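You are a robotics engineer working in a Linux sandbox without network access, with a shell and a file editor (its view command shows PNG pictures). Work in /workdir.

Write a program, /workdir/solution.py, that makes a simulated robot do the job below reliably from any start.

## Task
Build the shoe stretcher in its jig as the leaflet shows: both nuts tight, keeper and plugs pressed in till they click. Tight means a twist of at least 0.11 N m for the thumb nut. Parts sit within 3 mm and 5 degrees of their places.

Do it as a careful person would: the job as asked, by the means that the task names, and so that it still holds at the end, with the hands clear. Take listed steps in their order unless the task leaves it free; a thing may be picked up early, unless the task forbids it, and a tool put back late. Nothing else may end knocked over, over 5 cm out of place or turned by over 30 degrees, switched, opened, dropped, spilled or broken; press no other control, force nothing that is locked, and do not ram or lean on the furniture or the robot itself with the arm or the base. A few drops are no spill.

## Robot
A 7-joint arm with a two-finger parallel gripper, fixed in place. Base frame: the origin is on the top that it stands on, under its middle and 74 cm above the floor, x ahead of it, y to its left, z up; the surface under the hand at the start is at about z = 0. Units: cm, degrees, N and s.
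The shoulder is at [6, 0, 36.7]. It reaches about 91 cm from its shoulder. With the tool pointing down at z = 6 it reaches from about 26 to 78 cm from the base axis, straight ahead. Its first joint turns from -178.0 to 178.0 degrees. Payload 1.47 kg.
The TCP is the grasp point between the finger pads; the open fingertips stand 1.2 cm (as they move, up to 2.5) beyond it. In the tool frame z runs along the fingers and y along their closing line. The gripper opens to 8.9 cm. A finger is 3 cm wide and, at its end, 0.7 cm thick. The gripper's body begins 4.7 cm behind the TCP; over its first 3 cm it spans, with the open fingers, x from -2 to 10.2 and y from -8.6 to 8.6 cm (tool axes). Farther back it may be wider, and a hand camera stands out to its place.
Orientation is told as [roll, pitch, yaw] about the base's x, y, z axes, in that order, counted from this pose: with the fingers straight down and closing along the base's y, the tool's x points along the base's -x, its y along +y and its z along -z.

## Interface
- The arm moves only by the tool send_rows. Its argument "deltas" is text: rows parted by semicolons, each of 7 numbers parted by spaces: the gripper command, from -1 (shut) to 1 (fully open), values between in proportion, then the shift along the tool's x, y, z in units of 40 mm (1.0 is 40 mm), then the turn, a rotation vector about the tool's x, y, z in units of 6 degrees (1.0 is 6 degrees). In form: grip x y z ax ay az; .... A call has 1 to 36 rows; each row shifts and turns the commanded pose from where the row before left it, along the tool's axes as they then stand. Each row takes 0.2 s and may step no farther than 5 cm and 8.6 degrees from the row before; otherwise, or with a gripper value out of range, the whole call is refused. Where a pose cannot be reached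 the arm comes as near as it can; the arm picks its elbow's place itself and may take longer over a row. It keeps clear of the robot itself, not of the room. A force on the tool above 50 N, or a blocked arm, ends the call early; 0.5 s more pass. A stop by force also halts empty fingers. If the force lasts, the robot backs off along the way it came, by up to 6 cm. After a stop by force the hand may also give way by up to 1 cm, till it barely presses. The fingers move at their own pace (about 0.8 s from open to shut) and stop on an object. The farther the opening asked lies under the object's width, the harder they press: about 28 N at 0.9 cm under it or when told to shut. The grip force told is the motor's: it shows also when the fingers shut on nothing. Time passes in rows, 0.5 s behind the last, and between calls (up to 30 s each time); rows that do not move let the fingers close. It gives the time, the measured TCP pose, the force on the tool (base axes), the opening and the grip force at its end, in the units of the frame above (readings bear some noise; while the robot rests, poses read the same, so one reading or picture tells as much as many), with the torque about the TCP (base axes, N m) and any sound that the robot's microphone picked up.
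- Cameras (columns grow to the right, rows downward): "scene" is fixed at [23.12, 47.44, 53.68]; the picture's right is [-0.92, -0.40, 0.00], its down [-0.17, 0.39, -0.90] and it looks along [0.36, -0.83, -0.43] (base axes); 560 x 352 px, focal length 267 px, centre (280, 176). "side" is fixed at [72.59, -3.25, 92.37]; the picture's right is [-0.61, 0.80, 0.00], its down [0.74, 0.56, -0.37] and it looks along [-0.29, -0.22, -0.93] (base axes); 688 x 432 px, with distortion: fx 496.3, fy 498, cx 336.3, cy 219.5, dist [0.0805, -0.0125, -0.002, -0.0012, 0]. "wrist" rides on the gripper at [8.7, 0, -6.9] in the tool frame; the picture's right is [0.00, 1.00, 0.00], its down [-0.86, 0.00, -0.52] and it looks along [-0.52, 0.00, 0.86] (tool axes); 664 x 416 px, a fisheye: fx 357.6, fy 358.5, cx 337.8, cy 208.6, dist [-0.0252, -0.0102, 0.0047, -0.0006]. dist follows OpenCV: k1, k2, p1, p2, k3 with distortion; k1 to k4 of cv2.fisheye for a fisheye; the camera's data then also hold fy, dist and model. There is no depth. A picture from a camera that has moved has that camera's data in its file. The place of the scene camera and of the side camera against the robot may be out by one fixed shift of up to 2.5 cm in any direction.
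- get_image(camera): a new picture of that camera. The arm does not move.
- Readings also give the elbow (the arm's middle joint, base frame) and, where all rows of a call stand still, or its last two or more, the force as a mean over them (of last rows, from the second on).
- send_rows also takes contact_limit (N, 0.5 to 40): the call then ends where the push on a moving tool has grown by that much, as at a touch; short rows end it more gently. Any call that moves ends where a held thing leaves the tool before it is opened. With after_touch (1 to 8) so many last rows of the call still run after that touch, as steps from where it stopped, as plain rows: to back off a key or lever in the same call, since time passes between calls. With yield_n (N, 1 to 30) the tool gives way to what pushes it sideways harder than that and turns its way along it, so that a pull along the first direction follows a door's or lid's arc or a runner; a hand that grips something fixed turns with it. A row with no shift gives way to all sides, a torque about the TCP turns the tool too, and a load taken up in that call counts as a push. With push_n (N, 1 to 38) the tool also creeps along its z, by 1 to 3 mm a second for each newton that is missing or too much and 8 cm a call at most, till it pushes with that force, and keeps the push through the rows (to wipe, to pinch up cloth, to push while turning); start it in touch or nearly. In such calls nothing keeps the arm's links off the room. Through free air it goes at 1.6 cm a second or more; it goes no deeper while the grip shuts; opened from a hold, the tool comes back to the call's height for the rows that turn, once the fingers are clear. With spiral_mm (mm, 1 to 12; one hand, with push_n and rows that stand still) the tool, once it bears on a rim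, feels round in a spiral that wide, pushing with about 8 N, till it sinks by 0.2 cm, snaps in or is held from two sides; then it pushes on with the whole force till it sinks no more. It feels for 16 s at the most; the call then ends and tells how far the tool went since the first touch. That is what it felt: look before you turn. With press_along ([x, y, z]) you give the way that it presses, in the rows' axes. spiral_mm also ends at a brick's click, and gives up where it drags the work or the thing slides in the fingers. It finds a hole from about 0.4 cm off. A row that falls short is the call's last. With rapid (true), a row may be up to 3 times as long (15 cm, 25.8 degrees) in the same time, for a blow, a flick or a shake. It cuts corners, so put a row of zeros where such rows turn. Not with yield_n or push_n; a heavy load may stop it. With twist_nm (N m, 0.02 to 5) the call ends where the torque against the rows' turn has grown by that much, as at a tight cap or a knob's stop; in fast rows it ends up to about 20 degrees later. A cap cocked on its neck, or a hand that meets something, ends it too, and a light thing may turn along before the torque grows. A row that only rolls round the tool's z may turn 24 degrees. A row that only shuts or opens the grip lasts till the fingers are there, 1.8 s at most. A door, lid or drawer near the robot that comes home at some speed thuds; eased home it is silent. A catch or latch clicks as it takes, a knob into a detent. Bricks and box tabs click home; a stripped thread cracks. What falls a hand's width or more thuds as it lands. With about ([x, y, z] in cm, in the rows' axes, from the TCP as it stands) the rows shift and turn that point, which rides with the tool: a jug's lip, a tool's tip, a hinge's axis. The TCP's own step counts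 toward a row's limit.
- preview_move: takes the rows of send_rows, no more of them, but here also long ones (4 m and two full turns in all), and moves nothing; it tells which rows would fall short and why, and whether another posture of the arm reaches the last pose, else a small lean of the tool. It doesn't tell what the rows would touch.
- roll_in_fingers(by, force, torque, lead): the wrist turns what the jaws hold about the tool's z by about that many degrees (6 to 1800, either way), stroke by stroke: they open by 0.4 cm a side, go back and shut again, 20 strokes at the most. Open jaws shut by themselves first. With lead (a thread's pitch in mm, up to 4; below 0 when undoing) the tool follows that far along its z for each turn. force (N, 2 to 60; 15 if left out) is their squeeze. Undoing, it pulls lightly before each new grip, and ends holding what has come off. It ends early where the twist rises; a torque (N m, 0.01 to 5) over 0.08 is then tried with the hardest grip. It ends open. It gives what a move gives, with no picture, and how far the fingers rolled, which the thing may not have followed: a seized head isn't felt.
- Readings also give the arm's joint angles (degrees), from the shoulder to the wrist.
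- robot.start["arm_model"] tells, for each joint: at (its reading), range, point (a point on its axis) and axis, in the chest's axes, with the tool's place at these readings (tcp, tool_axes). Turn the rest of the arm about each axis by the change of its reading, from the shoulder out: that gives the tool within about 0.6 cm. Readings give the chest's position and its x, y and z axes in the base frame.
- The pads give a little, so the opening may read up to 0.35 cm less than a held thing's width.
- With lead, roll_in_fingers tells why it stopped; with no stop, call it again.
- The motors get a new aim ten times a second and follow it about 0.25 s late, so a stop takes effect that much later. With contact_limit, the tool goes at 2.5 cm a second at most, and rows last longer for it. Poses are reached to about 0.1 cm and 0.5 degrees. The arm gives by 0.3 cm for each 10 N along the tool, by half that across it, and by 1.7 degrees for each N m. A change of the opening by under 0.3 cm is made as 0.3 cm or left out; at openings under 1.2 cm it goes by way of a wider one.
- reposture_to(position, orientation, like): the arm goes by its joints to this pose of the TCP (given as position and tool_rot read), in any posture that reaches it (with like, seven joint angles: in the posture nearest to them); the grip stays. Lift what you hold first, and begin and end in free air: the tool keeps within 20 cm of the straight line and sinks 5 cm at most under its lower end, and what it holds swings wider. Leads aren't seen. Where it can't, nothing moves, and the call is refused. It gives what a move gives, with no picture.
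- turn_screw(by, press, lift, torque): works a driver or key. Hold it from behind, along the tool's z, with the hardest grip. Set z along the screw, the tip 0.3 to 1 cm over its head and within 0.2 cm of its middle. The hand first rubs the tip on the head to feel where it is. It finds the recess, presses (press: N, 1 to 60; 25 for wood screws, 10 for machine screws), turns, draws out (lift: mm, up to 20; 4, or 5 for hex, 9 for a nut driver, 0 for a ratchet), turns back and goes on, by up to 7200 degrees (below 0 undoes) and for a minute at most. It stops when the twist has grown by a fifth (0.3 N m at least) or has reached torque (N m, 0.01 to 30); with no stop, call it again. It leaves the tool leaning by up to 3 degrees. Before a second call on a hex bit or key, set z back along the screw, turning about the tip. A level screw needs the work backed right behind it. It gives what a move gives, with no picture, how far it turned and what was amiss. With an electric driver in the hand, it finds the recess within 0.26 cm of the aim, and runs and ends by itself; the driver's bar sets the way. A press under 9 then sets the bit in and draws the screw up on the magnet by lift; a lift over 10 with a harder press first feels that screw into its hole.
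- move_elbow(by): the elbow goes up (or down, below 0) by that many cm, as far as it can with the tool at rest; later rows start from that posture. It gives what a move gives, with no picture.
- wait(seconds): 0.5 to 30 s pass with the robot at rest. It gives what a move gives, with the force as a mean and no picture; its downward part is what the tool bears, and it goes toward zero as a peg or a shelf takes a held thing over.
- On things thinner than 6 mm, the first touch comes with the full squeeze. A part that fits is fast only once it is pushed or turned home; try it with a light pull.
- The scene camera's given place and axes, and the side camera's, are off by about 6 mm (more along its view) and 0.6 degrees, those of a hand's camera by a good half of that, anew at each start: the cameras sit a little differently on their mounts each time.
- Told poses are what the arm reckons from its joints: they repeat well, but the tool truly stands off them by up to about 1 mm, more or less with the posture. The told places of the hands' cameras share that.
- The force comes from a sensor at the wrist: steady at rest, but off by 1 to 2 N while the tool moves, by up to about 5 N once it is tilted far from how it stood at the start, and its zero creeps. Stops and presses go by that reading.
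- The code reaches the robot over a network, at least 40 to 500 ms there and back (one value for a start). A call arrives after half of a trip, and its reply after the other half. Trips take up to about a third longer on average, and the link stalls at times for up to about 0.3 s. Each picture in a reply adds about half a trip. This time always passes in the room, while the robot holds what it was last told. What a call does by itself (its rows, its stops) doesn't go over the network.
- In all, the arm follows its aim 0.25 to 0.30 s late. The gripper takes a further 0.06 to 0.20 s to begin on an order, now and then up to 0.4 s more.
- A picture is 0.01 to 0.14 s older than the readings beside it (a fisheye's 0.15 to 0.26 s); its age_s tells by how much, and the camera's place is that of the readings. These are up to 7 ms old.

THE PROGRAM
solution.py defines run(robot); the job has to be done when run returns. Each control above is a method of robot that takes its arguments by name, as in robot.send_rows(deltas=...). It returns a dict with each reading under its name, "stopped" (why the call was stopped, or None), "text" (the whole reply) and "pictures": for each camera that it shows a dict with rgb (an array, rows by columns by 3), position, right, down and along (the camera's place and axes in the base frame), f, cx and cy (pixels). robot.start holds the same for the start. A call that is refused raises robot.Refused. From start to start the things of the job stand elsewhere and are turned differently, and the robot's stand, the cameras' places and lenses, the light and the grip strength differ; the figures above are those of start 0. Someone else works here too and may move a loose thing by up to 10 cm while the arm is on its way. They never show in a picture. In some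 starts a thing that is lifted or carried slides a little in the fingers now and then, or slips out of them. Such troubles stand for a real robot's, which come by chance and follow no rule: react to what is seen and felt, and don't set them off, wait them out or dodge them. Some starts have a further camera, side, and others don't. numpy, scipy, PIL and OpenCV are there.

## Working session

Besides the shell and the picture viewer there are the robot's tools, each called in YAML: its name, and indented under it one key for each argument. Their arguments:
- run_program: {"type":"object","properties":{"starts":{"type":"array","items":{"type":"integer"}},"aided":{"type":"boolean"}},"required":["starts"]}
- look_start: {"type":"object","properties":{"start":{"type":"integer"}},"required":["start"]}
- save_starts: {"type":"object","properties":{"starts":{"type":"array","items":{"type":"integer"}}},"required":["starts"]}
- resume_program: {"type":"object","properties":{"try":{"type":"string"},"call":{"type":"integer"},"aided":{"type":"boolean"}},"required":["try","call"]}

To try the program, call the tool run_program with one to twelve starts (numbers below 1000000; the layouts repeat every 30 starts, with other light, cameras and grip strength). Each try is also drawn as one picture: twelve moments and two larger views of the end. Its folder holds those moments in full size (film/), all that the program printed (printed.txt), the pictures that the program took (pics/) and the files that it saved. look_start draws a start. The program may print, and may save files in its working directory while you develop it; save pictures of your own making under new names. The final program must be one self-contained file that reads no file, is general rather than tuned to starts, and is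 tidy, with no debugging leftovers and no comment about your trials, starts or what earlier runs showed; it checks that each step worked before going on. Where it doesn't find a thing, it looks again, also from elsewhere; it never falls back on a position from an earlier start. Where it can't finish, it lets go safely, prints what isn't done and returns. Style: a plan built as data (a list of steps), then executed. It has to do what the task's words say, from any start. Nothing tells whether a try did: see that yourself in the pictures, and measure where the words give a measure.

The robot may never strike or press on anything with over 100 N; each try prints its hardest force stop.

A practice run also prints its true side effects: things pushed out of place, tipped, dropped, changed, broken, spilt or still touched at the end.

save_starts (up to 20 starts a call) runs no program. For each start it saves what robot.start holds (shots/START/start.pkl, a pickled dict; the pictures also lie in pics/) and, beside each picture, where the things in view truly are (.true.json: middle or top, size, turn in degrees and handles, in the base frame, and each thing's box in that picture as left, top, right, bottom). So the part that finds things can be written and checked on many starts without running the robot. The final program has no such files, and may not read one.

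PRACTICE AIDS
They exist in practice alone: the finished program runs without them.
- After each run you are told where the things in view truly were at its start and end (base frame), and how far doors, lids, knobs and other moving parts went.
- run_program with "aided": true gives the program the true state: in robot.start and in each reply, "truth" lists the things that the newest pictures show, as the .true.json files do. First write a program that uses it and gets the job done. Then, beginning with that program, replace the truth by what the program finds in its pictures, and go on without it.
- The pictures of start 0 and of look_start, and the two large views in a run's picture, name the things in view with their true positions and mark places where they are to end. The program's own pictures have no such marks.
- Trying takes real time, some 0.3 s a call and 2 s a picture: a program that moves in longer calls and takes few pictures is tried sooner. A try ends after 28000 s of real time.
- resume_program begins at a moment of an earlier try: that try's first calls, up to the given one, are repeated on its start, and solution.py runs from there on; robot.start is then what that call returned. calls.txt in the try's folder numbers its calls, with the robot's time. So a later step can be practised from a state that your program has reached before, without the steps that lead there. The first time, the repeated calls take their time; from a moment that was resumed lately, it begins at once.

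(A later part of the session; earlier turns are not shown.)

run_program:
  starts: [80,81,82,83,84,85,86,87,88,89]
  aided: true

```text
start 80: the program ran to its end; ended at 1260 s after 467 calls; force stops 0; side effects: none; picture: runs/033_start80/film.png
truly, at the start (base frame, cm): toe half middle [28.6, 56.8, 2.2], turned 18.0 degrees; toe half middle [31.3, 65.6, 2.2], turned -4.0 degrees; heel block middle [6.4, 26.4, 2.3], turned -178.0 degrees; spreader spindle middle [29.1, 17.3, 2.5], turned 109.0 degrees; toe link middle [39.5, 19.5, 1.9], turned -90.0 degrees; brass keeper middle [46.2, 12.5, 1.1], turned -128.0 degrees; thumb nut middle [42.4, 25.6, 1.3], turned -156.0 degrees; bunion plug middle [44.5, 64.9, 1.0], turned 80.0 degrees; bunion plug middle [37.7, 71.0, 1.0], turned 32.0 degrees; thumb nut middle [41.6, 42.1, 1.3], turned -38.0 degrees; bunion plug middle [21.2, 32.8, 2.3], turned 30.0 degrees; bunion plug middle [44.1, 57.8, 1.0], turned -82.0 degrees; parts board middle [39.2, 28.2, 1.3], turned -90.0 degrees; leaflet middle [59.2, 41.9, 13.3], turned -91.0 degrees; brass spacer middle [36.5, -1.0, 0.7], turned -90.0 degrees
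truly, at the end (base frame, cm): toe half middle [21.8, 29.2, 3.4], turned -90.0 degrees; toe half middle [27.2, 29.2, 3.4], turned -90.0 degrees; heel block middle [24.4, 48.9, 3.5], turned -89.0 degrees; spreader spindle middle [24.4, 45.7, 4.6], turned -90.0 degrees; toe link middle [24.5, 23.6, 4.2], turned -88.0 degrees; brass keeper middle [24.5, 48.0, 5.8], turned 92.0 degrees; thumb nut middle [22.3, 23.6, 4.9], turned -154.0 degrees; bunion plug middle [27.1, 27.0, 4.1], turned -32.0 degrees; bunion plug middle [22.3, 32.2, 5.5], turned 135.0 degrees; thumb nut middle [26.7, 23.6, 4.9], turned -151.0 degrees; bunion plug middle [26.7, 32.2, 5.5], turned -8.0 degrees; bunion plug middle [21.9, 27.0, 4.1], turned -80.0 degrees; parts board middle [39.2, 28.2, 1.3], turned -90.0 degrees; sanding sleeve middle [27.5, -2.8, 2.5], turned -90.0 degrees; brass spacer middle [36.5, -1.0, 0.7], turned -90.0 degrees; leaflet middle [59.2, 41.9, 13.3], turned -91.0 degrees
The shoe stretcher is built.

start 81: the program ran to its end; ended at 2640 s after 983 calls; force stops 0; side effects: none; picture: runs/033_start81/film.png
truly, at the start (base frame, cm): toe half middle [14.8, 27.5, 2.2], turned 53.0 degrees; toe half middle [8.7, 31.1, 2.2], turned 42.0 degrees; heel block middle [42.8, -6.1, 2.3], turned 125.0 degrees; spreader spindle middle [33.8, 18.5, 3.0], turned -48.0 degrees; toe link middle [47.7, 8.5, 1.9], turned -48.0 degrees; brass keeper middle [36.2, -12.6, 0.9], turned 130.0 degrees; thumb nut middle [43.7, 3.9, 1.3], turned -4.0 degrees; bunion plug middle [31.2, 8.3, 2.2], turned 175.0 degrees; bunion plug middle [29.9, 32.3, 1.8], turned 114.0 degrees; thumb nut middle [30.0, -9.1, 0.5], turned 124.0 degrees; bunion plug middle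 [9.8, 39.6, 1.0], turned 14.0 degrees; bunion plug middle [29.9, 1.6, 2.2], turned 142.0 degrees; sanding sleeve middle [56.8, -17.9, 2.5], turned -45.0 degrees; brass spacer middle [61.9, -10.3, 0.7], turned -45.0 degrees; knurled nut middle [66.1, -15.9, 0.7], turned -45.0 degrees; rubber drum middle [61.5, -25.5, 2.5], turned -45.0 degrees
truly, at the end (base frame, cm): toe half middle [30.0, 0.7, 3.4], turned -45.0 degrees; toe half middle [33.8, 4.6, 3.4], turned -45.0 degrees; heel block middle [18.1, 16.5, 3.5], turned -44.0 degrees; spreader spindle middle [20.3, 14.3, 4.6], turned -45.0 degrees; toe link middle [35.9, -1.2, 4.2], turned -44.0 degrees; brass keeper middle [18.8, 15.8, 5.8], turned 135.0 degrees; thumb nut middle [34.3, -2.9, 4.9], turned -34.0 degrees; bunion plug middle [35.2, 3.0, 4.2], turned 155.0 degrees; bunion plug middle [28.2, 3.2, 5.6], turned 7.0 degrees; thumb nut middle [37.4, 0.3, 4.9], turned -164.0 degrees; bunion plug middle [31.3, 6.4, 5.6], turned -50.0 degrees; bunion plug middle [31.6, -0.7, 4.1], turned 172.0 degrees; parts board middle [41.6, 14.8, 1.3], turned -48.0 degrees; sanding sleeve middle [56.8, -17.9, 2.5], turned -45.0 degrees; brass spacer middle [61.9, -10.3, 0.7], turned -45.0 degrees; leaflet middle [53.5, 31.5, 13.3], turned -45.0 degrees
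The shoe stretcher is built.

start 82: the program ran to its end; ended at 1456 s after 507 calls; force stops 0; side effects: none; picture: runs/033_start82/film.png
truly, at the start (base frame, cm): toe half middle [71.2, 23.2, 2.2], turned -38.0 degrees; toe half middle [75.2, 39.9, 2.2], turned 17.0 degrees; heel block middle [26.8, -3.5, 2.3], turned -70.0 degrees; spreader spindle middle [39.7, 15.3, 2.8], turned 26.0 degrees; toe link middle [49.8, -6.4, 1.9], turned -134.0 degrees; brass keeper middle [38.6, -11.3, 1.7], turned -150.0 degrees; thumb nut middle [36.4, -17.4, 0.5], turned -12.0 degrees; bunion plug middle [63.2, 11.0, 1.8], turned -21.0 degrees; bunion plug middle [54.1, 3.4, 1.8], turned 82.0 degrees; thumb nut middle [42.1, -4.3, 1.3], turned 18.0 degrees; bunion plug middle [51.6, -19.4, 1.0], turned 125.0 degrees; bunion plug middle [69.8, 16.6, 1.8], turned -73.0 degrees; knurled nut middle [32.9, -27.9, 0.7], turned -135.0 degrees; brass spacer middle [32.2, -19.4, 0.7], turned -135.0 degrees; knurled nut middle [26.5, -23.7, 0.7], turned -135.0 degrees; sanding sleeve middle [24.5, -14.4, 2.5], turned -135.0 degrees
truly, at the end (base frame, cm): toe half middle [43.1, 12.3, 3.4], turned -135.0 degrees; toe half middle [46.9, 8.5, 3.4], turned -135.0 degrees; heel block middle [59.0, 24.3, 3.5], turned -134.0 degrees; spreader spindle middle [56.7, 22.0, 4.6], turned -135.0 degrees; toe link middle [41.1, 6.5, 4.2], turned -135.0 degrees; brass keeper middle [58.3, 23.7, 5.8], turned -134.0 degrees; thumb nut middle [42.6, 4.9, 4.9], turned 18.0 degrees; bunion plug middle [41.6, 10.7, 4.1], turned 145.0 degrees; bunion plug middle [45.6, 14.1, 5.5], turned 104.0 degrees; thumb nut middle [39.5, 8.0, 4.9], turned 28.0 degrees; bunion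 plug middle [48.7, 11.0, 5.5], turned 162.0 degrees; bunion plug middle [45.3, 7.1, 4.1], turned -84.0 degrees; parts board middle [55.7, 0.1, 1.3], turned -134.0 degrees; sanding sleeve middle [24.5, -14.4, 2.5], turned -135.0 degrees; brass spacer middle [32.2, -19.4, 0.7], turned -135.0 degrees; knurled nut middle [26.5, -23.7, 0.7], turned -135.0 degrees
The shoe stretcher is built.

start 83: the program ran to its end; ended at 1478 s after 512 calls; force stops 0; side effects: none; picture: runs/033_start83/film.png
truly, at the start (base frame, cm): toe half middle [12.4, 35.3, 2.2], turned 76.0 degrees; toe half middle [0.9, 27.1, 2.2], turned 105.0 degrees; heel block middle [54.2, 12.8, 2.3], turned 7.0 degrees; spreader spindle middle [42.1, 16.4, 2.1], turned 113.0 degrees; toe link middle [49.0, 40.0, 1.9], turned 0.0 degrees; brass keeper middle [43.2, 44.5, 1.7], turned -132.0 degrees; thumb nut middle [60.4, 50.0, 0.5], turned -24.0 degrees; bunion plug middle [47.0, 31.8, 1.0], turned -98.0 degrees; bunion plug middle [9.2, 47.5, 1.0], turned 123.0 degrees; thumb nut middle [67.6, 44.6, 0.5], turned -34.0 degrees; bunion plug middle [28.1, 42.3, 1.8], turned 130.0 degrees; bunion plug middle [3.9, 44.0, 1.0], turned 56.0 degrees; leaflet middle [33.0, 59.4, 13.3], turned 0.0 degrees; parts board middle [40.3, 39.7, 1.3], turned 0.0 degrees
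truly, at the end (base frame, cm): toe half middle [40.7, 21.8, 3.4], turned 0.0 degrees; toe half middle [40.7, 27.1, 3.4], turned 0.0 degrees; heel block middle [21.1, 24.5, 3.5], turned 1.0 degrees; spreader spindle middle [24.2, 24.5, 4.6], turned 0.0 degrees; toe link middle [46.3, 24.5, 4.2], turned 1.0 degrees; brass keeper middle [22.0, 24.5, 5.8], turned 1.0 degrees; thumb nut middle [46.3, 26.6, 4.9], turned -34.0 degrees; bunion plug middle [42.8, 21.8, 4.1], turned -179.0 degrees; bunion plug middle [37.7, 26.6, 5.6], turned 78.0 degrees; thumb nut middle [46.2, 22.2, 4.9], turned -47.0 degrees; bunion plug middle [42.9, 27.0, 4.1], turned -143.0 degrees; bunion plug middle [37.6, 22.3, 5.5], turned -3.0 degrees; parts board middle [40.3, 39.7, 1.3], turned 0.0 degrees; sanding sleeve middle [72.8, 27.5, 2.5], turned 0.0 degrees; brass spacer middle [71.0, 36.5, 0.7], turned 0.0 degrees; leaflet middle [33.0, 59.4, 13.3], turned 0.0 degrees
The shoe stretcher is built.

start 84: the program ran to its end; ended at 4439 s after 1561 calls; force stops 0; side effects: none; picture: runs/033_start84/film.png
truly, at the start (base frame, cm): toe half middle [7.9, 33.3, 2.2], turned 92.0 degrees; toe half middle [-4.0, 27.2, 2.2], turned 102.0 degrees; heel block middle [54.2, 15.3, 2.3], turned -81.0 degrees; spreader spindle middle [40.2, 16.0, 2.1], turned 110.0 degrees; toe link middle [44.0, 40.0, 1.9], turned 0.0 degrees; brass keeper middle [60.3, 43.8, 0.9], turned 127.0 degrees; thumb nut middle [57.4, 21.2, 0.5], turned 24.0 degrees; bunion plug middle [10.2, 46.2, 1.0], turned -64.0 degrees; bunion plug middle [21.9, 44.5, 2.1], turned 0.0 degrees; thumb nut middle [20.2, 38.4, 1.3], turned -101.0 degrees; bunion plug middle [41.5, 45.8, 1.8],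 turned 135.0 degrees; bunion plug middle [34.9, 31.6, 0.9], turned 152.0 degrees
truly, at the end (base frame, cm): toe half middle [35.7, 21.8, 3.4], turned 0.0 degrees; toe half middle [35.7, 27.1, 3.4], turned 0.0 degrees; heel block middle [16.1, 24.5, 3.5], turned 1.0 degrees; spreader spindle middle [19.2, 24.5, 4.6], turned 0.0 degrees; toe link middle [41.3, 24.5, 4.2], turned 1.0 degrees; brass keeper middle [17.0, 24.5, 5.8], turned -179.0 degrees; thumb nut middle [41.3, 26.6, 4.9], turned 24.0 degrees; bunion plug middle [32.7, 26.6, 5.5], turned -110.0 degrees; bunion plug middle [21.9, 44.5, 2.1], turned 0.0 degrees; thumb nut middle [41.2, 22.2, 4.9], turned -160.0 degrees; bunion plug middle [32.6, 22.3, 5.6], turned 128.0 degrees; bunion plug middle [37.9, 27.0, 4.2], turned -44.0 degrees; parts board middle [35.3, 39.7, 1.3], turned 0.0 degrees; sanding sleeve middle [67.8, 27.5, 2.5], turned 0.0 degrees; brass spacer middle [66.0, 36.5, 0.7], turned 0.0 degrees; leaflet middle [33.7, 60.0, 13.3], turned 0.0 degrees
Stopped: no plug to be found. Not done: right front plug.

start 85: the program ran to its end; ended at 1239 s after 466 calls; force stops 0; side effects: none; picture: runs/033_start85/film.png
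truly, at the start (base frame, cm): toe half middle [12.4, 28.5, 2.2], turned 104.0 degrees; toe half middle [0.1, 28.5, 2.2], turned 103.0 degrees; heel block middle [61.8, 8.8, 2.3], turned -4.0 degrees; spreader spindle middle [42.4, 19.3, 3.2], turned -153.0 degrees; toe link middle [49.5, 37.7, 1.9], turned -2.0 degrees; brass keeper middle [59.3, 41.7, 1.7], turned -64.0 degrees; thumb nut middle [62.5, 24.7, 0.5], turned 95.0 degrees; bunion plug middle [8.5, 43.4, 1.0], turned -22.0 degrees; bunion plug middle [47.4, 31.7, 1.8], turned 135.0 degrees; thumb nut middle [59.2, 17.3, 0.5], turned -64.0 degrees; bunion plug middle [57.0, 36.4, 1.8], turned 9.0 degrees; bunion plug middle [65.7, 32.8, 1.0], turned -168.0 degrees; parts board middle [40.7, 37.7, 1.3], turned -2.0 degrees; leaflet middle [31.6, 57.8, 13.3], turned 4.0 degrees
truly, at the end (base frame, cm): toe half middle [40.7, 21.8, 3.4], turned 0.0 degrees; toe half middle [40.7, 27.1, 3.4], turned 0.0 degrees; heel block middle [21.1, 24.5, 3.5], turned 1.0 degrees; spreader spindle middle [24.2, 24.5, 4.6], turned 0.0 degrees; toe link middle [46.2, 24.5, 4.2], turned 0.0 degrees; brass keeper middle [22.0, 24.5, 5.8], turned 1.0 degrees; thumb nut middle [46.2, 22.2, 4.9], turned 98.0 degrees; bunion plug middle [37.6, 26.6, 5.6], turned -56.0 degrees; bunion plug middle [42.8, 21.9, 4.2], turned 112.0 degrees; thumb nut middle [46.2, 26.6, 4.9], turned -63.0 degrees; bunion plug middle [37.6, 22.3, 5.5], turned 11.0 degrees; bunion plug middle [42.8, 27.0, 4.1], turned -156.0 degrees; parts board middle [40.7, 37.7, 1.3], turned -2.0 degrees; sanding sleeve middle [72.8, 27.5, 2.5], turned 0.0 degrees; brass spacer middle [71.0, 36.5, 0.7], turned 0.0 degrees; leaflet middle [31.6, 57.8, 13.3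], turned 4.0 degrees
The shoe stretcher is built.

start 86: the program ran to its end; ended at 1319 s after 477 calls; force stops 1, the hardest at 58 N; side effects: none; picture: runs/033_start86/film.png
truly, at the start (base frame, cm): toe half middle [66.6, 14.9, 2.2], turned -53.0 degrees; toe half middle [61.5, 31.7, 2.2], turned -37.0 degrees; heel block middle [22.0, -11.2, 2.3], turned 109.0 degrees; spreader spindle middle [33.4, 9.7, 2.1], turned -56.0 degrees; toe link middle [43.1, -13.4, 1.9], turned -135.0 degrees; brass keeper middle [35.7, -27.2, 0.9], turned -66.0 degrees; thumb nut middle [29.0, -24.5, 0.5], turned 169.0 degrees; bunion plug middle [76.6, 14.2, 1.0], turned 106.0 degrees; bunion plug middle [61.3, -8.0, 1.0], turned 106.0 degrees; thumb nut middle [48.2, 3.7, 0.5], turned 103.0 degrees; bunion plug middle [38.5, -9.2, 1.8], turned -115.0 degrees; bunion plug middle [30.1, -5.2, 1.0], turned 23.0 degrees; parts board middle [49.1, -7.1, 1.3], turned -135.0 degrees; leaflet middle [68.4, -16.2, 13.3], turned -134.0 degrees; brass spacer middle [25.1, -26.5, 0.7], turned -135.0 degrees; sanding sleeve middle [17.5, -21.4, 2.5], turned -135.0 degrees
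truly, at the end (base frame, cm): toe half middle [36.1, 5.2, 3.4], turned -135.0 degrees; toe half middle [39.9, 1.4, 3.4], turned -135.0 degrees; heel block middle [51.9, 17.1, 3.5], turned -135.0 degrees; spreader spindle middle [49.7, 15.0, 4.6], turned -135.0 degrees; toe link middle [34.1, -0.6, 4.2], turned -135.0 degrees; brass keeper middle [51.2, 16.5, 5.8], turned 46.0 degrees; thumb nut middle [35.7, -2.1, 4.9], turned -152.0 degrees; bunion plug middle [38.6, 7.0, 5.5], turned 79.0 degrees; bunion plug middle [38.4, 0.0, 4.1], turned -92.0 degrees; thumb nut middle [32.6, 0.9, 4.9], turned 103.0 degrees; bunion plug middle [41.7, 4.0, 5.6], turned -96.0 degrees; bunion plug middle [34.7, 3.6, 4.1], turned 21.0 degrees; parts board middle [49.1, -7.1, 1.3], turned -135.0 degrees; sanding sleeve middle [17.5, -21.4, 2.5], turned -135.0 degrees; brass spacer middle [25.1, -26.5, 0.7], turned -135.0 degrees; leaflet middle [68.4, -16.2, 13.3], turned -134.0 degrees
The shoe stretcher is built.

start 87: the program ran to its end; ended at 1669 s after 551 calls; force stops 0; side effects: none; picture: runs/033_start87/film.png
truly, at the start (base frame, cm): toe half middle [68.4, 34.8, 2.2], turned -41.0 degrees; toe half middle [71.7, 45.6, 2.2], turned -62.0 degrees; heel block middle [29.9, -2.1, 2.3], turned 138.0 degrees; spreader spindle middle [59.5, 15.0, 3.0], turned -135.0 degrees; toe link middle [50.2, 0.7, 1.9], turned -135.0 degrees; brass keeper middle [25.0, 7.3, 0.9], turned -36.0 degrees; thumb nut middle [31.3, 16.5, 0.5], turned -50.0 degrees; bunion plug middle [78.6, 23.5, 0.8], turned -24.0 degrees; bunion plug middle [69.0, 13.1, 2.1], turned -135.0 degrees; thumb nut middle [62.2, 2.5, 0.9], turned 78.0 degrees; bunion plug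 middle [72.3, 21.5, 1.8], turned 50.0 degrees; bunion plug middle [55.4, 1.7, 1.8], turned -69.0 degrees; parts board middle [56.2, 7.1, 1.3], turned -135.0 degrees; leaflet middle [69.4, -8.5, 13.3], turned -135.0 degrees
truly, at the end (base frame, cm): toe half middle [43.2, 19.4, 3.4], turned -135.0 degrees; toe half middle [47.0, 15.6, 3.4], turned -135.0 degrees; heel block middle [58.9, 31.4, 3.5], turned -134.0 degrees; spreader spindle middle [56.7, 29.2, 4.6], turned -135.0 degrees; toe link middle [41.1, 13.7, 4.2], turned -135.0 degrees; brass keeper middle [58.3, 30.7, 5.8], turned -134.0 degrees; thumb nut middle [39.6, 15.2, 4.9], turned -89.0 degrees; bunion plug middle [48.8, 18.2, 5.5], turned -22.0 degrees; bunion plug middle [45.7, 21.2, 5.5], turned -119.0 degrees; thumb nut middle [42.7, 12.1, 4.9], turned -69.0 degrees; bunion plug middle [41.7, 17.8, 4.1], turned -145.0 degrees; bunion plug middle [45.4, 14.2, 4.1], turned -56.0 degrees; parts board middle [56.2, 7.0, 1.3], turned -135.0 degrees; sanding sleeve middle [24.5, -7.3, 2.5], turned -135.0 degrees; leaflet middle [69.4, -8.5, 13.3], turned -135.0 degrees; brass spacer middle [32.2, -12.4, 0.7], turned -135.0 degrees
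The shoe stretcher is built.

start 88: the program ran to its end; ended at 1643 s after 644 calls; force stops 0; side effects: none; picture: runs/033_start88/film.png
truly, at the start (base frame, cm): toe half middle [57.3, 28.0, 2.2], turned -35.0 degrees; toe half middle [77.1, 22.3, 2.2], turned -19.0 degrees; heel block middle [19.3, -3.3, 2.3], turned 59.0 degrees; spreader spindle middle [42.4, 7.0, 3.2], turned 150.0 degrees; toe link middle [43.1, -13.4, 1.9], turned -135.0 degrees; brass keeper middle [29.1, -17.3, 0.9], turned 173.0 degrees; thumb nut middle [37.4, -32.8, 0.5], turned 154.0 degrees; bunion plug middle [61.7, -6.4, 1.0], turned 74.0 degrees; bunion plug middle [25.8, -10.1, 1.0], turned -45.0 degrees; thumb nut middle [31.5, -21.8, 0.8], turned 140.0 degrees; bunion plug middle [59.5, 6.0, 1.8], turned -37.0 degrees; bunion plug middle [68.2, 10.8, 1.0], turned 19.0 degrees; parts board middle [49.1, -7.1, 1.3], turned -135.0 degrees
truly, at the end (base frame, cm): toe half middle [36.1, 5.3, 3.4], turned -135.0 degrees; toe half middle [39.9, 1.5, 3.4], turned -135.0 degrees; heel block middle [51.9, 17.2, 3.5], turned -134.0 degrees; spreader spindle middle [49.7, 15.0, 4.6], turned -135.0 degrees; toe link middle [34.0, -0.6, 4.2], turned -136.0 degrees; brass keeper middle [51.2, 16.5, 5.8], turned -135.0 degrees; thumb nut middle [32.5, 1.0, 4.9], turned -165.0 degrees; bunion plug middle [38.3, 0.0, 4.1], turned -107.0 degrees; bunion plug middle [41.7, 4.0, 5.5], turned -162.0 degrees; thumb nut middle [35.6, -2.1, 4.9], turned 177.0 degrees; bunion plug middle [34.6, 3.7, 4.1], turned -58.0 degrees; bunion plug middle [38.6, 7.1, 5.5], turned -36.0 degrees; parts board middle [49.1, -7.1, 1.3], turned -135.0 degrees; sanding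 sleeve middle [17.5, -21.4, 2.5], turned -135.0 degrees; brass spacer middle [25.1, -26.5, 0.7], turned -135.0 degrees; leaflet middle [65.6, -17.8, 13.3], turned -134.0 degrees
The shoe stretcher is built.

start 89: the program ran to its end; ended at 1410 s after 457 calls; force stops 0; side effects: none; picture: runs/033_start89/film.png
truly, at the start (base frame, cm): toe half middle [67.5, 32.8, 2.2], turned -43.0 degrees; toe half middle [82.4, 35.1, 2.2], turned -63.0 degrees; heel block middle [30.5, 7.4, 2.3], turned 29.0 degrees; spreader spindle middle [45.5, 17.9, 3.2], turned -57.0 degrees; toe link middle [50.2, 0.7, 1.9], turned -135.0 degrees; brass keeper middle [44.8, -4.0, 1.7], turned -136.0 degrees; thumb nut middle [45.5, 32.3, 0.5], turned -123.0 degrees; bunion plug middle [77.1, 21.8, 1.0], turned -28.0 degrees; bunion plug middle [57.6, 3.6, 1.8], turned -94.0 degrees; thumb nut middle [52.6, -17.2, 0.5], turned -30.0 degrees; bunion plug middle [38.7, -11.7, 1.0], turned -102.0 degrees; bunion plug middle [39.3, 6.8, 1.0], turned -126.0 degrees; parts board middle [56.2, 7.1, 1.3], turned -135.0 degrees; leaflet middle [74.1, -2.3, 13.3], turned -134.0 degrees; sanding sleeve middle [24.5, -7.3, 2.5], turned -135.0 degrees; brass spacer middle [32.2, -12.4, 0.7], turned -135.0 degrees
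truly, at the end (base frame, cm): toe half middle [43.1, 19.3, 3.4], turned -135.0 degrees; toe half middle [46.9, 15.6, 3.4], turned -135.0 degrees; heel block middle [59.0, 31.3, 3.5], turned -135.0 degrees; spreader spindle middle [56.7, 29.1, 4.6], turned -135.0 degrees; toe link middle [41.1, 13.6, 4.2], turned -135.0 degrees; brass keeper middle [58.3, 30.7, 5.8], turned -135.0 degrees; thumb nut middle [42.6, 12.0, 4.9], turned -161.0 degrees; bunion plug middle [45.6, 21.1, 5.5], turned -24.0 degrees; bunion plug middle [45.3, 14.1, 4.1], turned -81.0 degrees; thumb nut middle [39.6, 15.0, 4.9], turned 0.0 degrees; bunion plug middle [48.7, 18.1, 5.6], turned -58.0 degrees; bunion plug middle [41.7, 17.7, 4.2], turned -124.0 degrees; parts board middle [56.2, 7.1, 1.3], turned -135.0 degrees; sanding sleeve middle [24.5, -7.3, 2.5], turned -135.0 degrees; brass spacer middle [32.2, -12.4, 0.7], turned -135.0 degrees; leaflet middle [74.1, -2.3, 13.3], turned -134.0 degrees
The shoe stretcher is built.
```

```bash
cd /workdir/dev; ls; ./sm 033 | grep "==\|!!\|FORCE" | head -60
```

```text
all.txt
base.py
c1.py
c2.py
c3.py
c_keeper.pkl
c_nut.pkl
c_plug.pkl
ch
chaos.py
collect.py
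collect2.py
collect3.py
colours.pkl
crops.py
debug.py
e.pkl
e.py
ed.py
fallen.py
fits.py
hand.pkl
hv.py
iv
jig_cam.pkl
jig_tool.pkl
jig_tp.pkl
jigfit.py
jigs.pkl
lay.py
ld.py
leaf.py
lg
m2.py
m3.py
m4.py
m5.py
m6.py
m7.py
m_scene0.png
m_scene1.png
m_scene2.png
m_side0.png
m_side1.png
m_side2.png
m_toe.py
m_wrist0.png
m_wrist1.png
m_wrist2.png
mk
mm.py
mont.py
o.png
o2.png
pics.py
prev.pkl
reg
slid.pkl
sm
src
src_ctx10
src_ctx3
src_ctx4
src_ctx5
src_ctx6
src_ctx8
src_ctx9a
t1.py
t2.py
t_aside.py
t_big.py
t_blk.py
t_c.py
t_cand.py
t_f.py
t_fine.py
t_g.py
t_ghost.py
t_hand.py
t_hard.py
t_ik.py
t_inh.py
t_insp.py
t_l.py
t_n.py
t_plan.py
t_pre.py
t_prev.py
t_prof.py
t_prof2.py
t_prof3.py
t_px.py
t_regrasp.py
t_route.py
t_s2.py
t_s3.py
t_s4.py
t_slid.py
t_slip.py
t_small.py
t_spot.py
t_tap.py
t_wall.py
t_way.py
t_x.py
t_x2.py
toes.pkl
vt.py
x_prev.py
x_push.py
== 033_start80
== 033_start81
Ltoe#13: ASIDE(plug t0) T0.07 ASIDE(plug t0) T-0.02 !!the toe half is no longer where it was 
heel block#118: ASIDE(block t0) T-0.04 ASIDE(spindle t0) T0.08 !!the heel block is no longer where it was 
heel block#168: l25/25 T0.58 SP[0.28, -0.06, -0.08] !!the heel block is not home | chk [0.17, 0.27, 0.17] a0.91
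heel block#208: l35/35 T0.58 SP[0.14, 0.29, 0.05] !!the heel block is not home | chk [0.37, 0.32, 0.11] a0.98
heel block#244: NUDGE l35/35 T0.58 SP[0.49, 0.26, 0.14] !!the heel block is not home | chk [0.48, 0.2, 0.1] a0.99
heel block#280: ASIDE(block t0) T0.21 !!the heel block is no longer where it was 
heel block#312: l35/35 T0.60 SP[0.22, 0.28, 0.34] !!the heel block is not home | chk [0.31, 0.26, 0.17] a0.97
heel block#348: l35/35 T0.59 SP[-0.7, 0.64, 0.68] T0.38 SP[0.24, 0.26, 0.07] !!the heel block is not home | chk [0.26, 0.14, 0.11] a0.99
heel block#390: NUDGE ASIDE(block t0) T0.11 !!the heel block is no longer where it was 
toe link#503: l10/10 HAND[0.01, 0.01, 0.24] t0 T1.79>1.47 T2.02>1.51 !!the toe link is not home | chk [-0.04, -0.13, 0.97] a0.61
toe link#556: gone(link) gone(link) !!no toe link to be found 
== 033_start82
Ltoe#19: ASIDE(spindle t32) T-0.05 ASIDE(half t0) !!a part slipped out of the fingers 
== 033_start83
RfrontP#403: ASIDE(plug t171) !!the plug does not lie as it seemed to 
== 033_start84
RfrontP#459: gone(plug) gone(plug) !!no plug to be found 
RfrontP#526: !!no plug to be found 
RfrontP#591: gone(plug) !!no plug to be found 
RfrontP#656: gone(plug) gone(plug) gone(plug) gone(plug) gone(plug) gone(plug) gone(plug) gone(plug) gone(plug) gone(plug) !!no plug to be found 
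RfrontP#803: gone(plug) gone(plug) gone(plug) gone(plug) gone(plug) gone(plug) gone(plug) gone(plug) gone(plug) !!no plug to be found 
RfrontP#945: gone(plug) gone(plug) gone(plug) gone(plug) gone(plug) gone(plug) gone(plug) gone(plug) gone(plug) gone(plug) gone(plug) gone(plug) !!no plug to be found 
RfrontP#1093: gone(plug) gone(plug) gone(plug) gone(plug) gone(plug) gone(plug) !!no plug to be found 
RfrontP#1202: gone(plug) !!no plug to be found 
RfrontP#1279: gone(plug) gone(plug) gone(plug) gone(plug) gone(plug) gone(plug) gone(plug) gone(plug) gone(plug) gone(plug) gone(plug) gone(plug) gone(plug) gone(plug) !!no plug to be found 
RfrontP#1445: gone(plug) gone(plug) gone(plug) gone(plug) gone(plug) gone(plug) !!no plug to be found 
== 033_start85
Ltoe#13: ASIDE(spindle t1) T-0.07 l5/5 !!a part slipped out of the fingers 
== 033_start86
LfrontP#342: ASIDE(plug t171) T0.09 ASIDE(plug t93) T-0.02 l36/15 T0.78>0.54 @[-0.08, -0.03] 30N noclick -0.01 PRESS T0.60 FORCE58#424 0N* | chk [0.06, 0.05, -0.14] a0.98
== 033_start87
RfrontP#448: l0/0 !!a part slipped out of the fingers 
RfrontP#467: ASIDE(plug t93) !!the plug does not lie as it seemed to 
== 033_start88
toe link#168: !!the fingers missed the toe link 
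== 033_start89
```

```bash
cd /workdir/dev; wc -l src/*; cat src/55_bench.py
```

```text
   112 src/00_head.py
    65 src/10_arm.py
   183 src/20_view.py
    97 src/30_jig.py
   168 src/35_shapes.py
   163 src/40_space.py
   444 src/45_find.py
   228 src/50_hand.py
   155 src/55_bench.py
   216 src/60_grasp.py
   145 src/70_eye.py
   495 src/80_build.py
  2471 total
# ---------------------------------------------------------------- what is known of the bench

SMALL = {'red': [SLEEVE], 'steel': [LINK], 'brass': [NUT, KEEPER, SPACER], 'black': [PLUG, KNURLED_NUT]}
LEAST_SCORE = {HEEL: 4.8, TOES[1]: 4.4, TOES[-1]: 4.4}


@dataclass(eq=False)
class Thing:
    shape: Shape
    pose: np.ndarray
    score: float = 0.0
    fitted: bool = False
    home: bool = False
    presses: int = 0
    doubts: tuple = ()  # pictures that did not bear out the pose

    @property
    def middle(self):
        return apply(self.pose, self.shape.centre)

    def pieces(self, but=()):
        return [apply(self.pose, piece) for k, (piece, _) in enumerate(self.shape.pieces) if k not in but]

    def distance(self, points):
        """How far points lie from the thing's box."""
        local, corners = apply(inv(self.pose), points), self.shape.points
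        return np.linalg.norm(local - np.clip(local, corners.min(0), corners.max(0)), axis=-1)

    def covers(self, point):
        """Whether a point lies in the thing or all but on it."""
        local = np.r_[apply(inv(self.pose), point), 1]
        return any((faces @ local).max() < 0.3 for faces in self.shape.faces)


class Bench:
    """The jig, the fixtures round it and the things that lie about."""

    def __init__(self, jig, board, leaflet):
        self.jig, self.board, self.leaflet, self.things = jig, board, leaflet, []
        self.ground = Heights()
        self.ground.add(apply(jig, prism(JIG_OUTLINE, 0, JIG_TOP)))
        for pocket in POCKETS:
            self.ground.add(apply(jig, prism(pocket, 0, 0)), POCKET_FLOOR, sunk=True)
        for piece, _ in BOARD.pieces:
            self.ground.add(apply(board, piece))
        for hole in BOARD.holes:
            self.ground.add(apply(board, hole + ring(0.45, 0, 8)), 1.0, sunk=True)
        self.fixtures = self.ground.plus(robot_stand() + leaflet_steps(leaflet) + [apply(jig, piece) for piece in NEXT_JOB + [WALL]])

    def greys(self):
        """Pieces that cover the jig's pockets and the leaflet, which in the shade look much like a plug."""
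        return ([apply(self.jig, prism(pocket, POCKET_FLOOR, JIG_TOP)) for pocket in POCKETS]
                + [apply(self.leaflet, box((x, x + 3), ys, [0]) @ LEAN.T) for x in range(-21, 21, 3) for ys in ((0, 4), (4, 10))])

    @property
    def floor(self):
        """What a loose thing may rest on."""
        return self.ground.plus(piece for thing in self.things if thing.fitted for piece in thing.pieces())

    def heights(self, *without):
        return self.fixtures.plus(piece for thing in self.things if thing not in without for piece in thing.pieces())

    def exposed(self, thing):
        """A thing's shape with only those marks that no part fitted to it covers."""
        covers = [apply(inv(thing.pose) @ t.pose, t.shape.points) for t in self.things if t.fitted and t.shape not in LEAST_SCORE]

        def free(point):
            return all(np.linalg.norm(points - point, axis=1).min() > 1.1 for points in covers)

        return replace(thing.shape, holes=[hole for hole in thing.shape.holes if free(hole)],
                       pieces=[(piece, colour if free(piece.mean(0)) else None) for piece, colour in thing.shape.pieces])

    def holds(self, points):
        """Whether points lie in this job's part of the bench."""
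        x, y, _ = apply(inv(self.jig), points).T
        along, behind, _ = apply(inv(self.leaflet), points).T
        return (x > -48.5) & (x < 45.5) & (y > -33) & (y < 43) & ((behind < 0) | (abs(along) > 21))

    def loose(self, *shapes):
        return sorted((t for t in self.things if t.shape in shapes and not t.fitted), key=lambda t: -t.score)

    def movable(self, *but):
        """The loose parts of this job."""
        return [thing for thing in self.things if thing.shape.grips and not thing.fitted and thing not in but]

    def on_jig(self):
        """The loose parts that lie on the jig or over it, the biggest first."""
        def over(thing):
            x, y, _ = apply(inv(self.jig) @ thing.pose, thing.shape.points).T
            return ((abs(x) < 16.8) & (abs(y) < 5.8)).any()

        return sorted(filter(over, self.movable()), key=lambda t: -t.shape.size)

    def things_at(self, point):
        return [thing for thing in self.things if thing.shape not in (SPINDLE, LINK) and thing.covers(point)]

    def scene(self, colour):
        """The surroundings in which to look for loose small things of a colour."""
        others = [thing for thing in self.things if thing.fitted or thing.shape not in SMALL[colour]]
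        hidden = [piece for thing in others for piece, (_, own) in zip(thing.pieces(), thing.shape.pieces)
                  if own == colour or own == 'steel' and colour == 'black' or own and thing.shape is SPINDLE]
        return Scene(self.floor, self.heights(*(t for t in self.things if t.shape not in LEAST_SCORE)), hidden)

    def woodwork(self, but=None):
        """The surroundings in which to look for a wooden thing by its outline."""
        others = [thing for thing in self.things if thing is not but and (thing.shape in LEAST_SCORE or thing.shape is SPINDLE)]
        hidden = [piece for thing in others for piece in thing.pieces()] + Thing(BOARD, self.board).pieces(but=[0])
        return Scene(self.floor, self.heights(*(thing for thing in self.things if thing not in others)), hidden)

    def notice_big(self, views, least=1.05):
        """Adds the spindle, the toe halves and the heel block where they are not known and the pictures show them.

        A wooden part that does not show its holes has to score `least` by its outline.
        """
        known = [thing.shape for thing in self.things]
        if not views:
            return
        if SPINDLE not in known:
            T, agreed = find_spindle(views, self.holds)
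            if agreed > 0.35:
                self.things.append(Thing(SPINDLE, T, agreed))
        for shapes in ([toe for toe in TOES.values() if toe not in known], [HEEL] * (HEEL not in known)):
            for score, shape, T in find_by_holes(shapes, views, self.floor, self.holds) if shapes else []:
                if score > LEAST_SCORE[shape] and not self.loose(shape) and not self.things_at(apply(T, shape.centre)):
                    self.things.append(Thing(shape, T, score))
        while missing := [shape for shape in LEAST_SCORE if all(thing.shape is not shape for thing in self.things)]:
            scene = self.woodwork()
            spots = timber_spots(views, scene.hidden)
            found = [Thing(shape, *find_by_outline(shape, spot, [view for view in views if view.sees(spot)], scene))
                     for spot in spots[self.holds(spots)] for shape in missing]
            if all(thing.score < least for thing in found):
                break
            self.things.append(max(found, key=lambda thing: thing.score))

    def notice_small(self, views, centre=None, radius=np.inf, but=None):
        """Renews the loose small things round a centre from the pictures; without a centre, only adds to them."""
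        def wanted(points):
            return self.holds(points) & (True if centre is None else np.linalg.norm((points - centre)[:, :2], axis=1) < radius)

        if not views:
            return
        if centre is not None:
            heights, eyes = self.heights(), np.array([view.eye for view in views])
            for thing in self.loose(*sum(SMALL.values(), [])):
                top = thing.middle + Z * 0.5
                if (thing is not but and wanted(top[None])[0] and all(view.sees(top + ring(1.2, 0, 4)).all() for view in views)
                        and in_sight(heights, top, eyes, 1.6).all()):
                    self.things.remove(thing)
        for colour, shapes in SMALL.items():
            for shape, T, agreed in spot_small(shapes, views, self.scene(colour), wanted):
                middle = apply(T, shape.centre)
                if not self.things_at(middle) and all(np.linalg.norm(t.middle - middle) > 1.3 for t in self.things):
                    self.things.append(Thing(shape, T, agreed))
```

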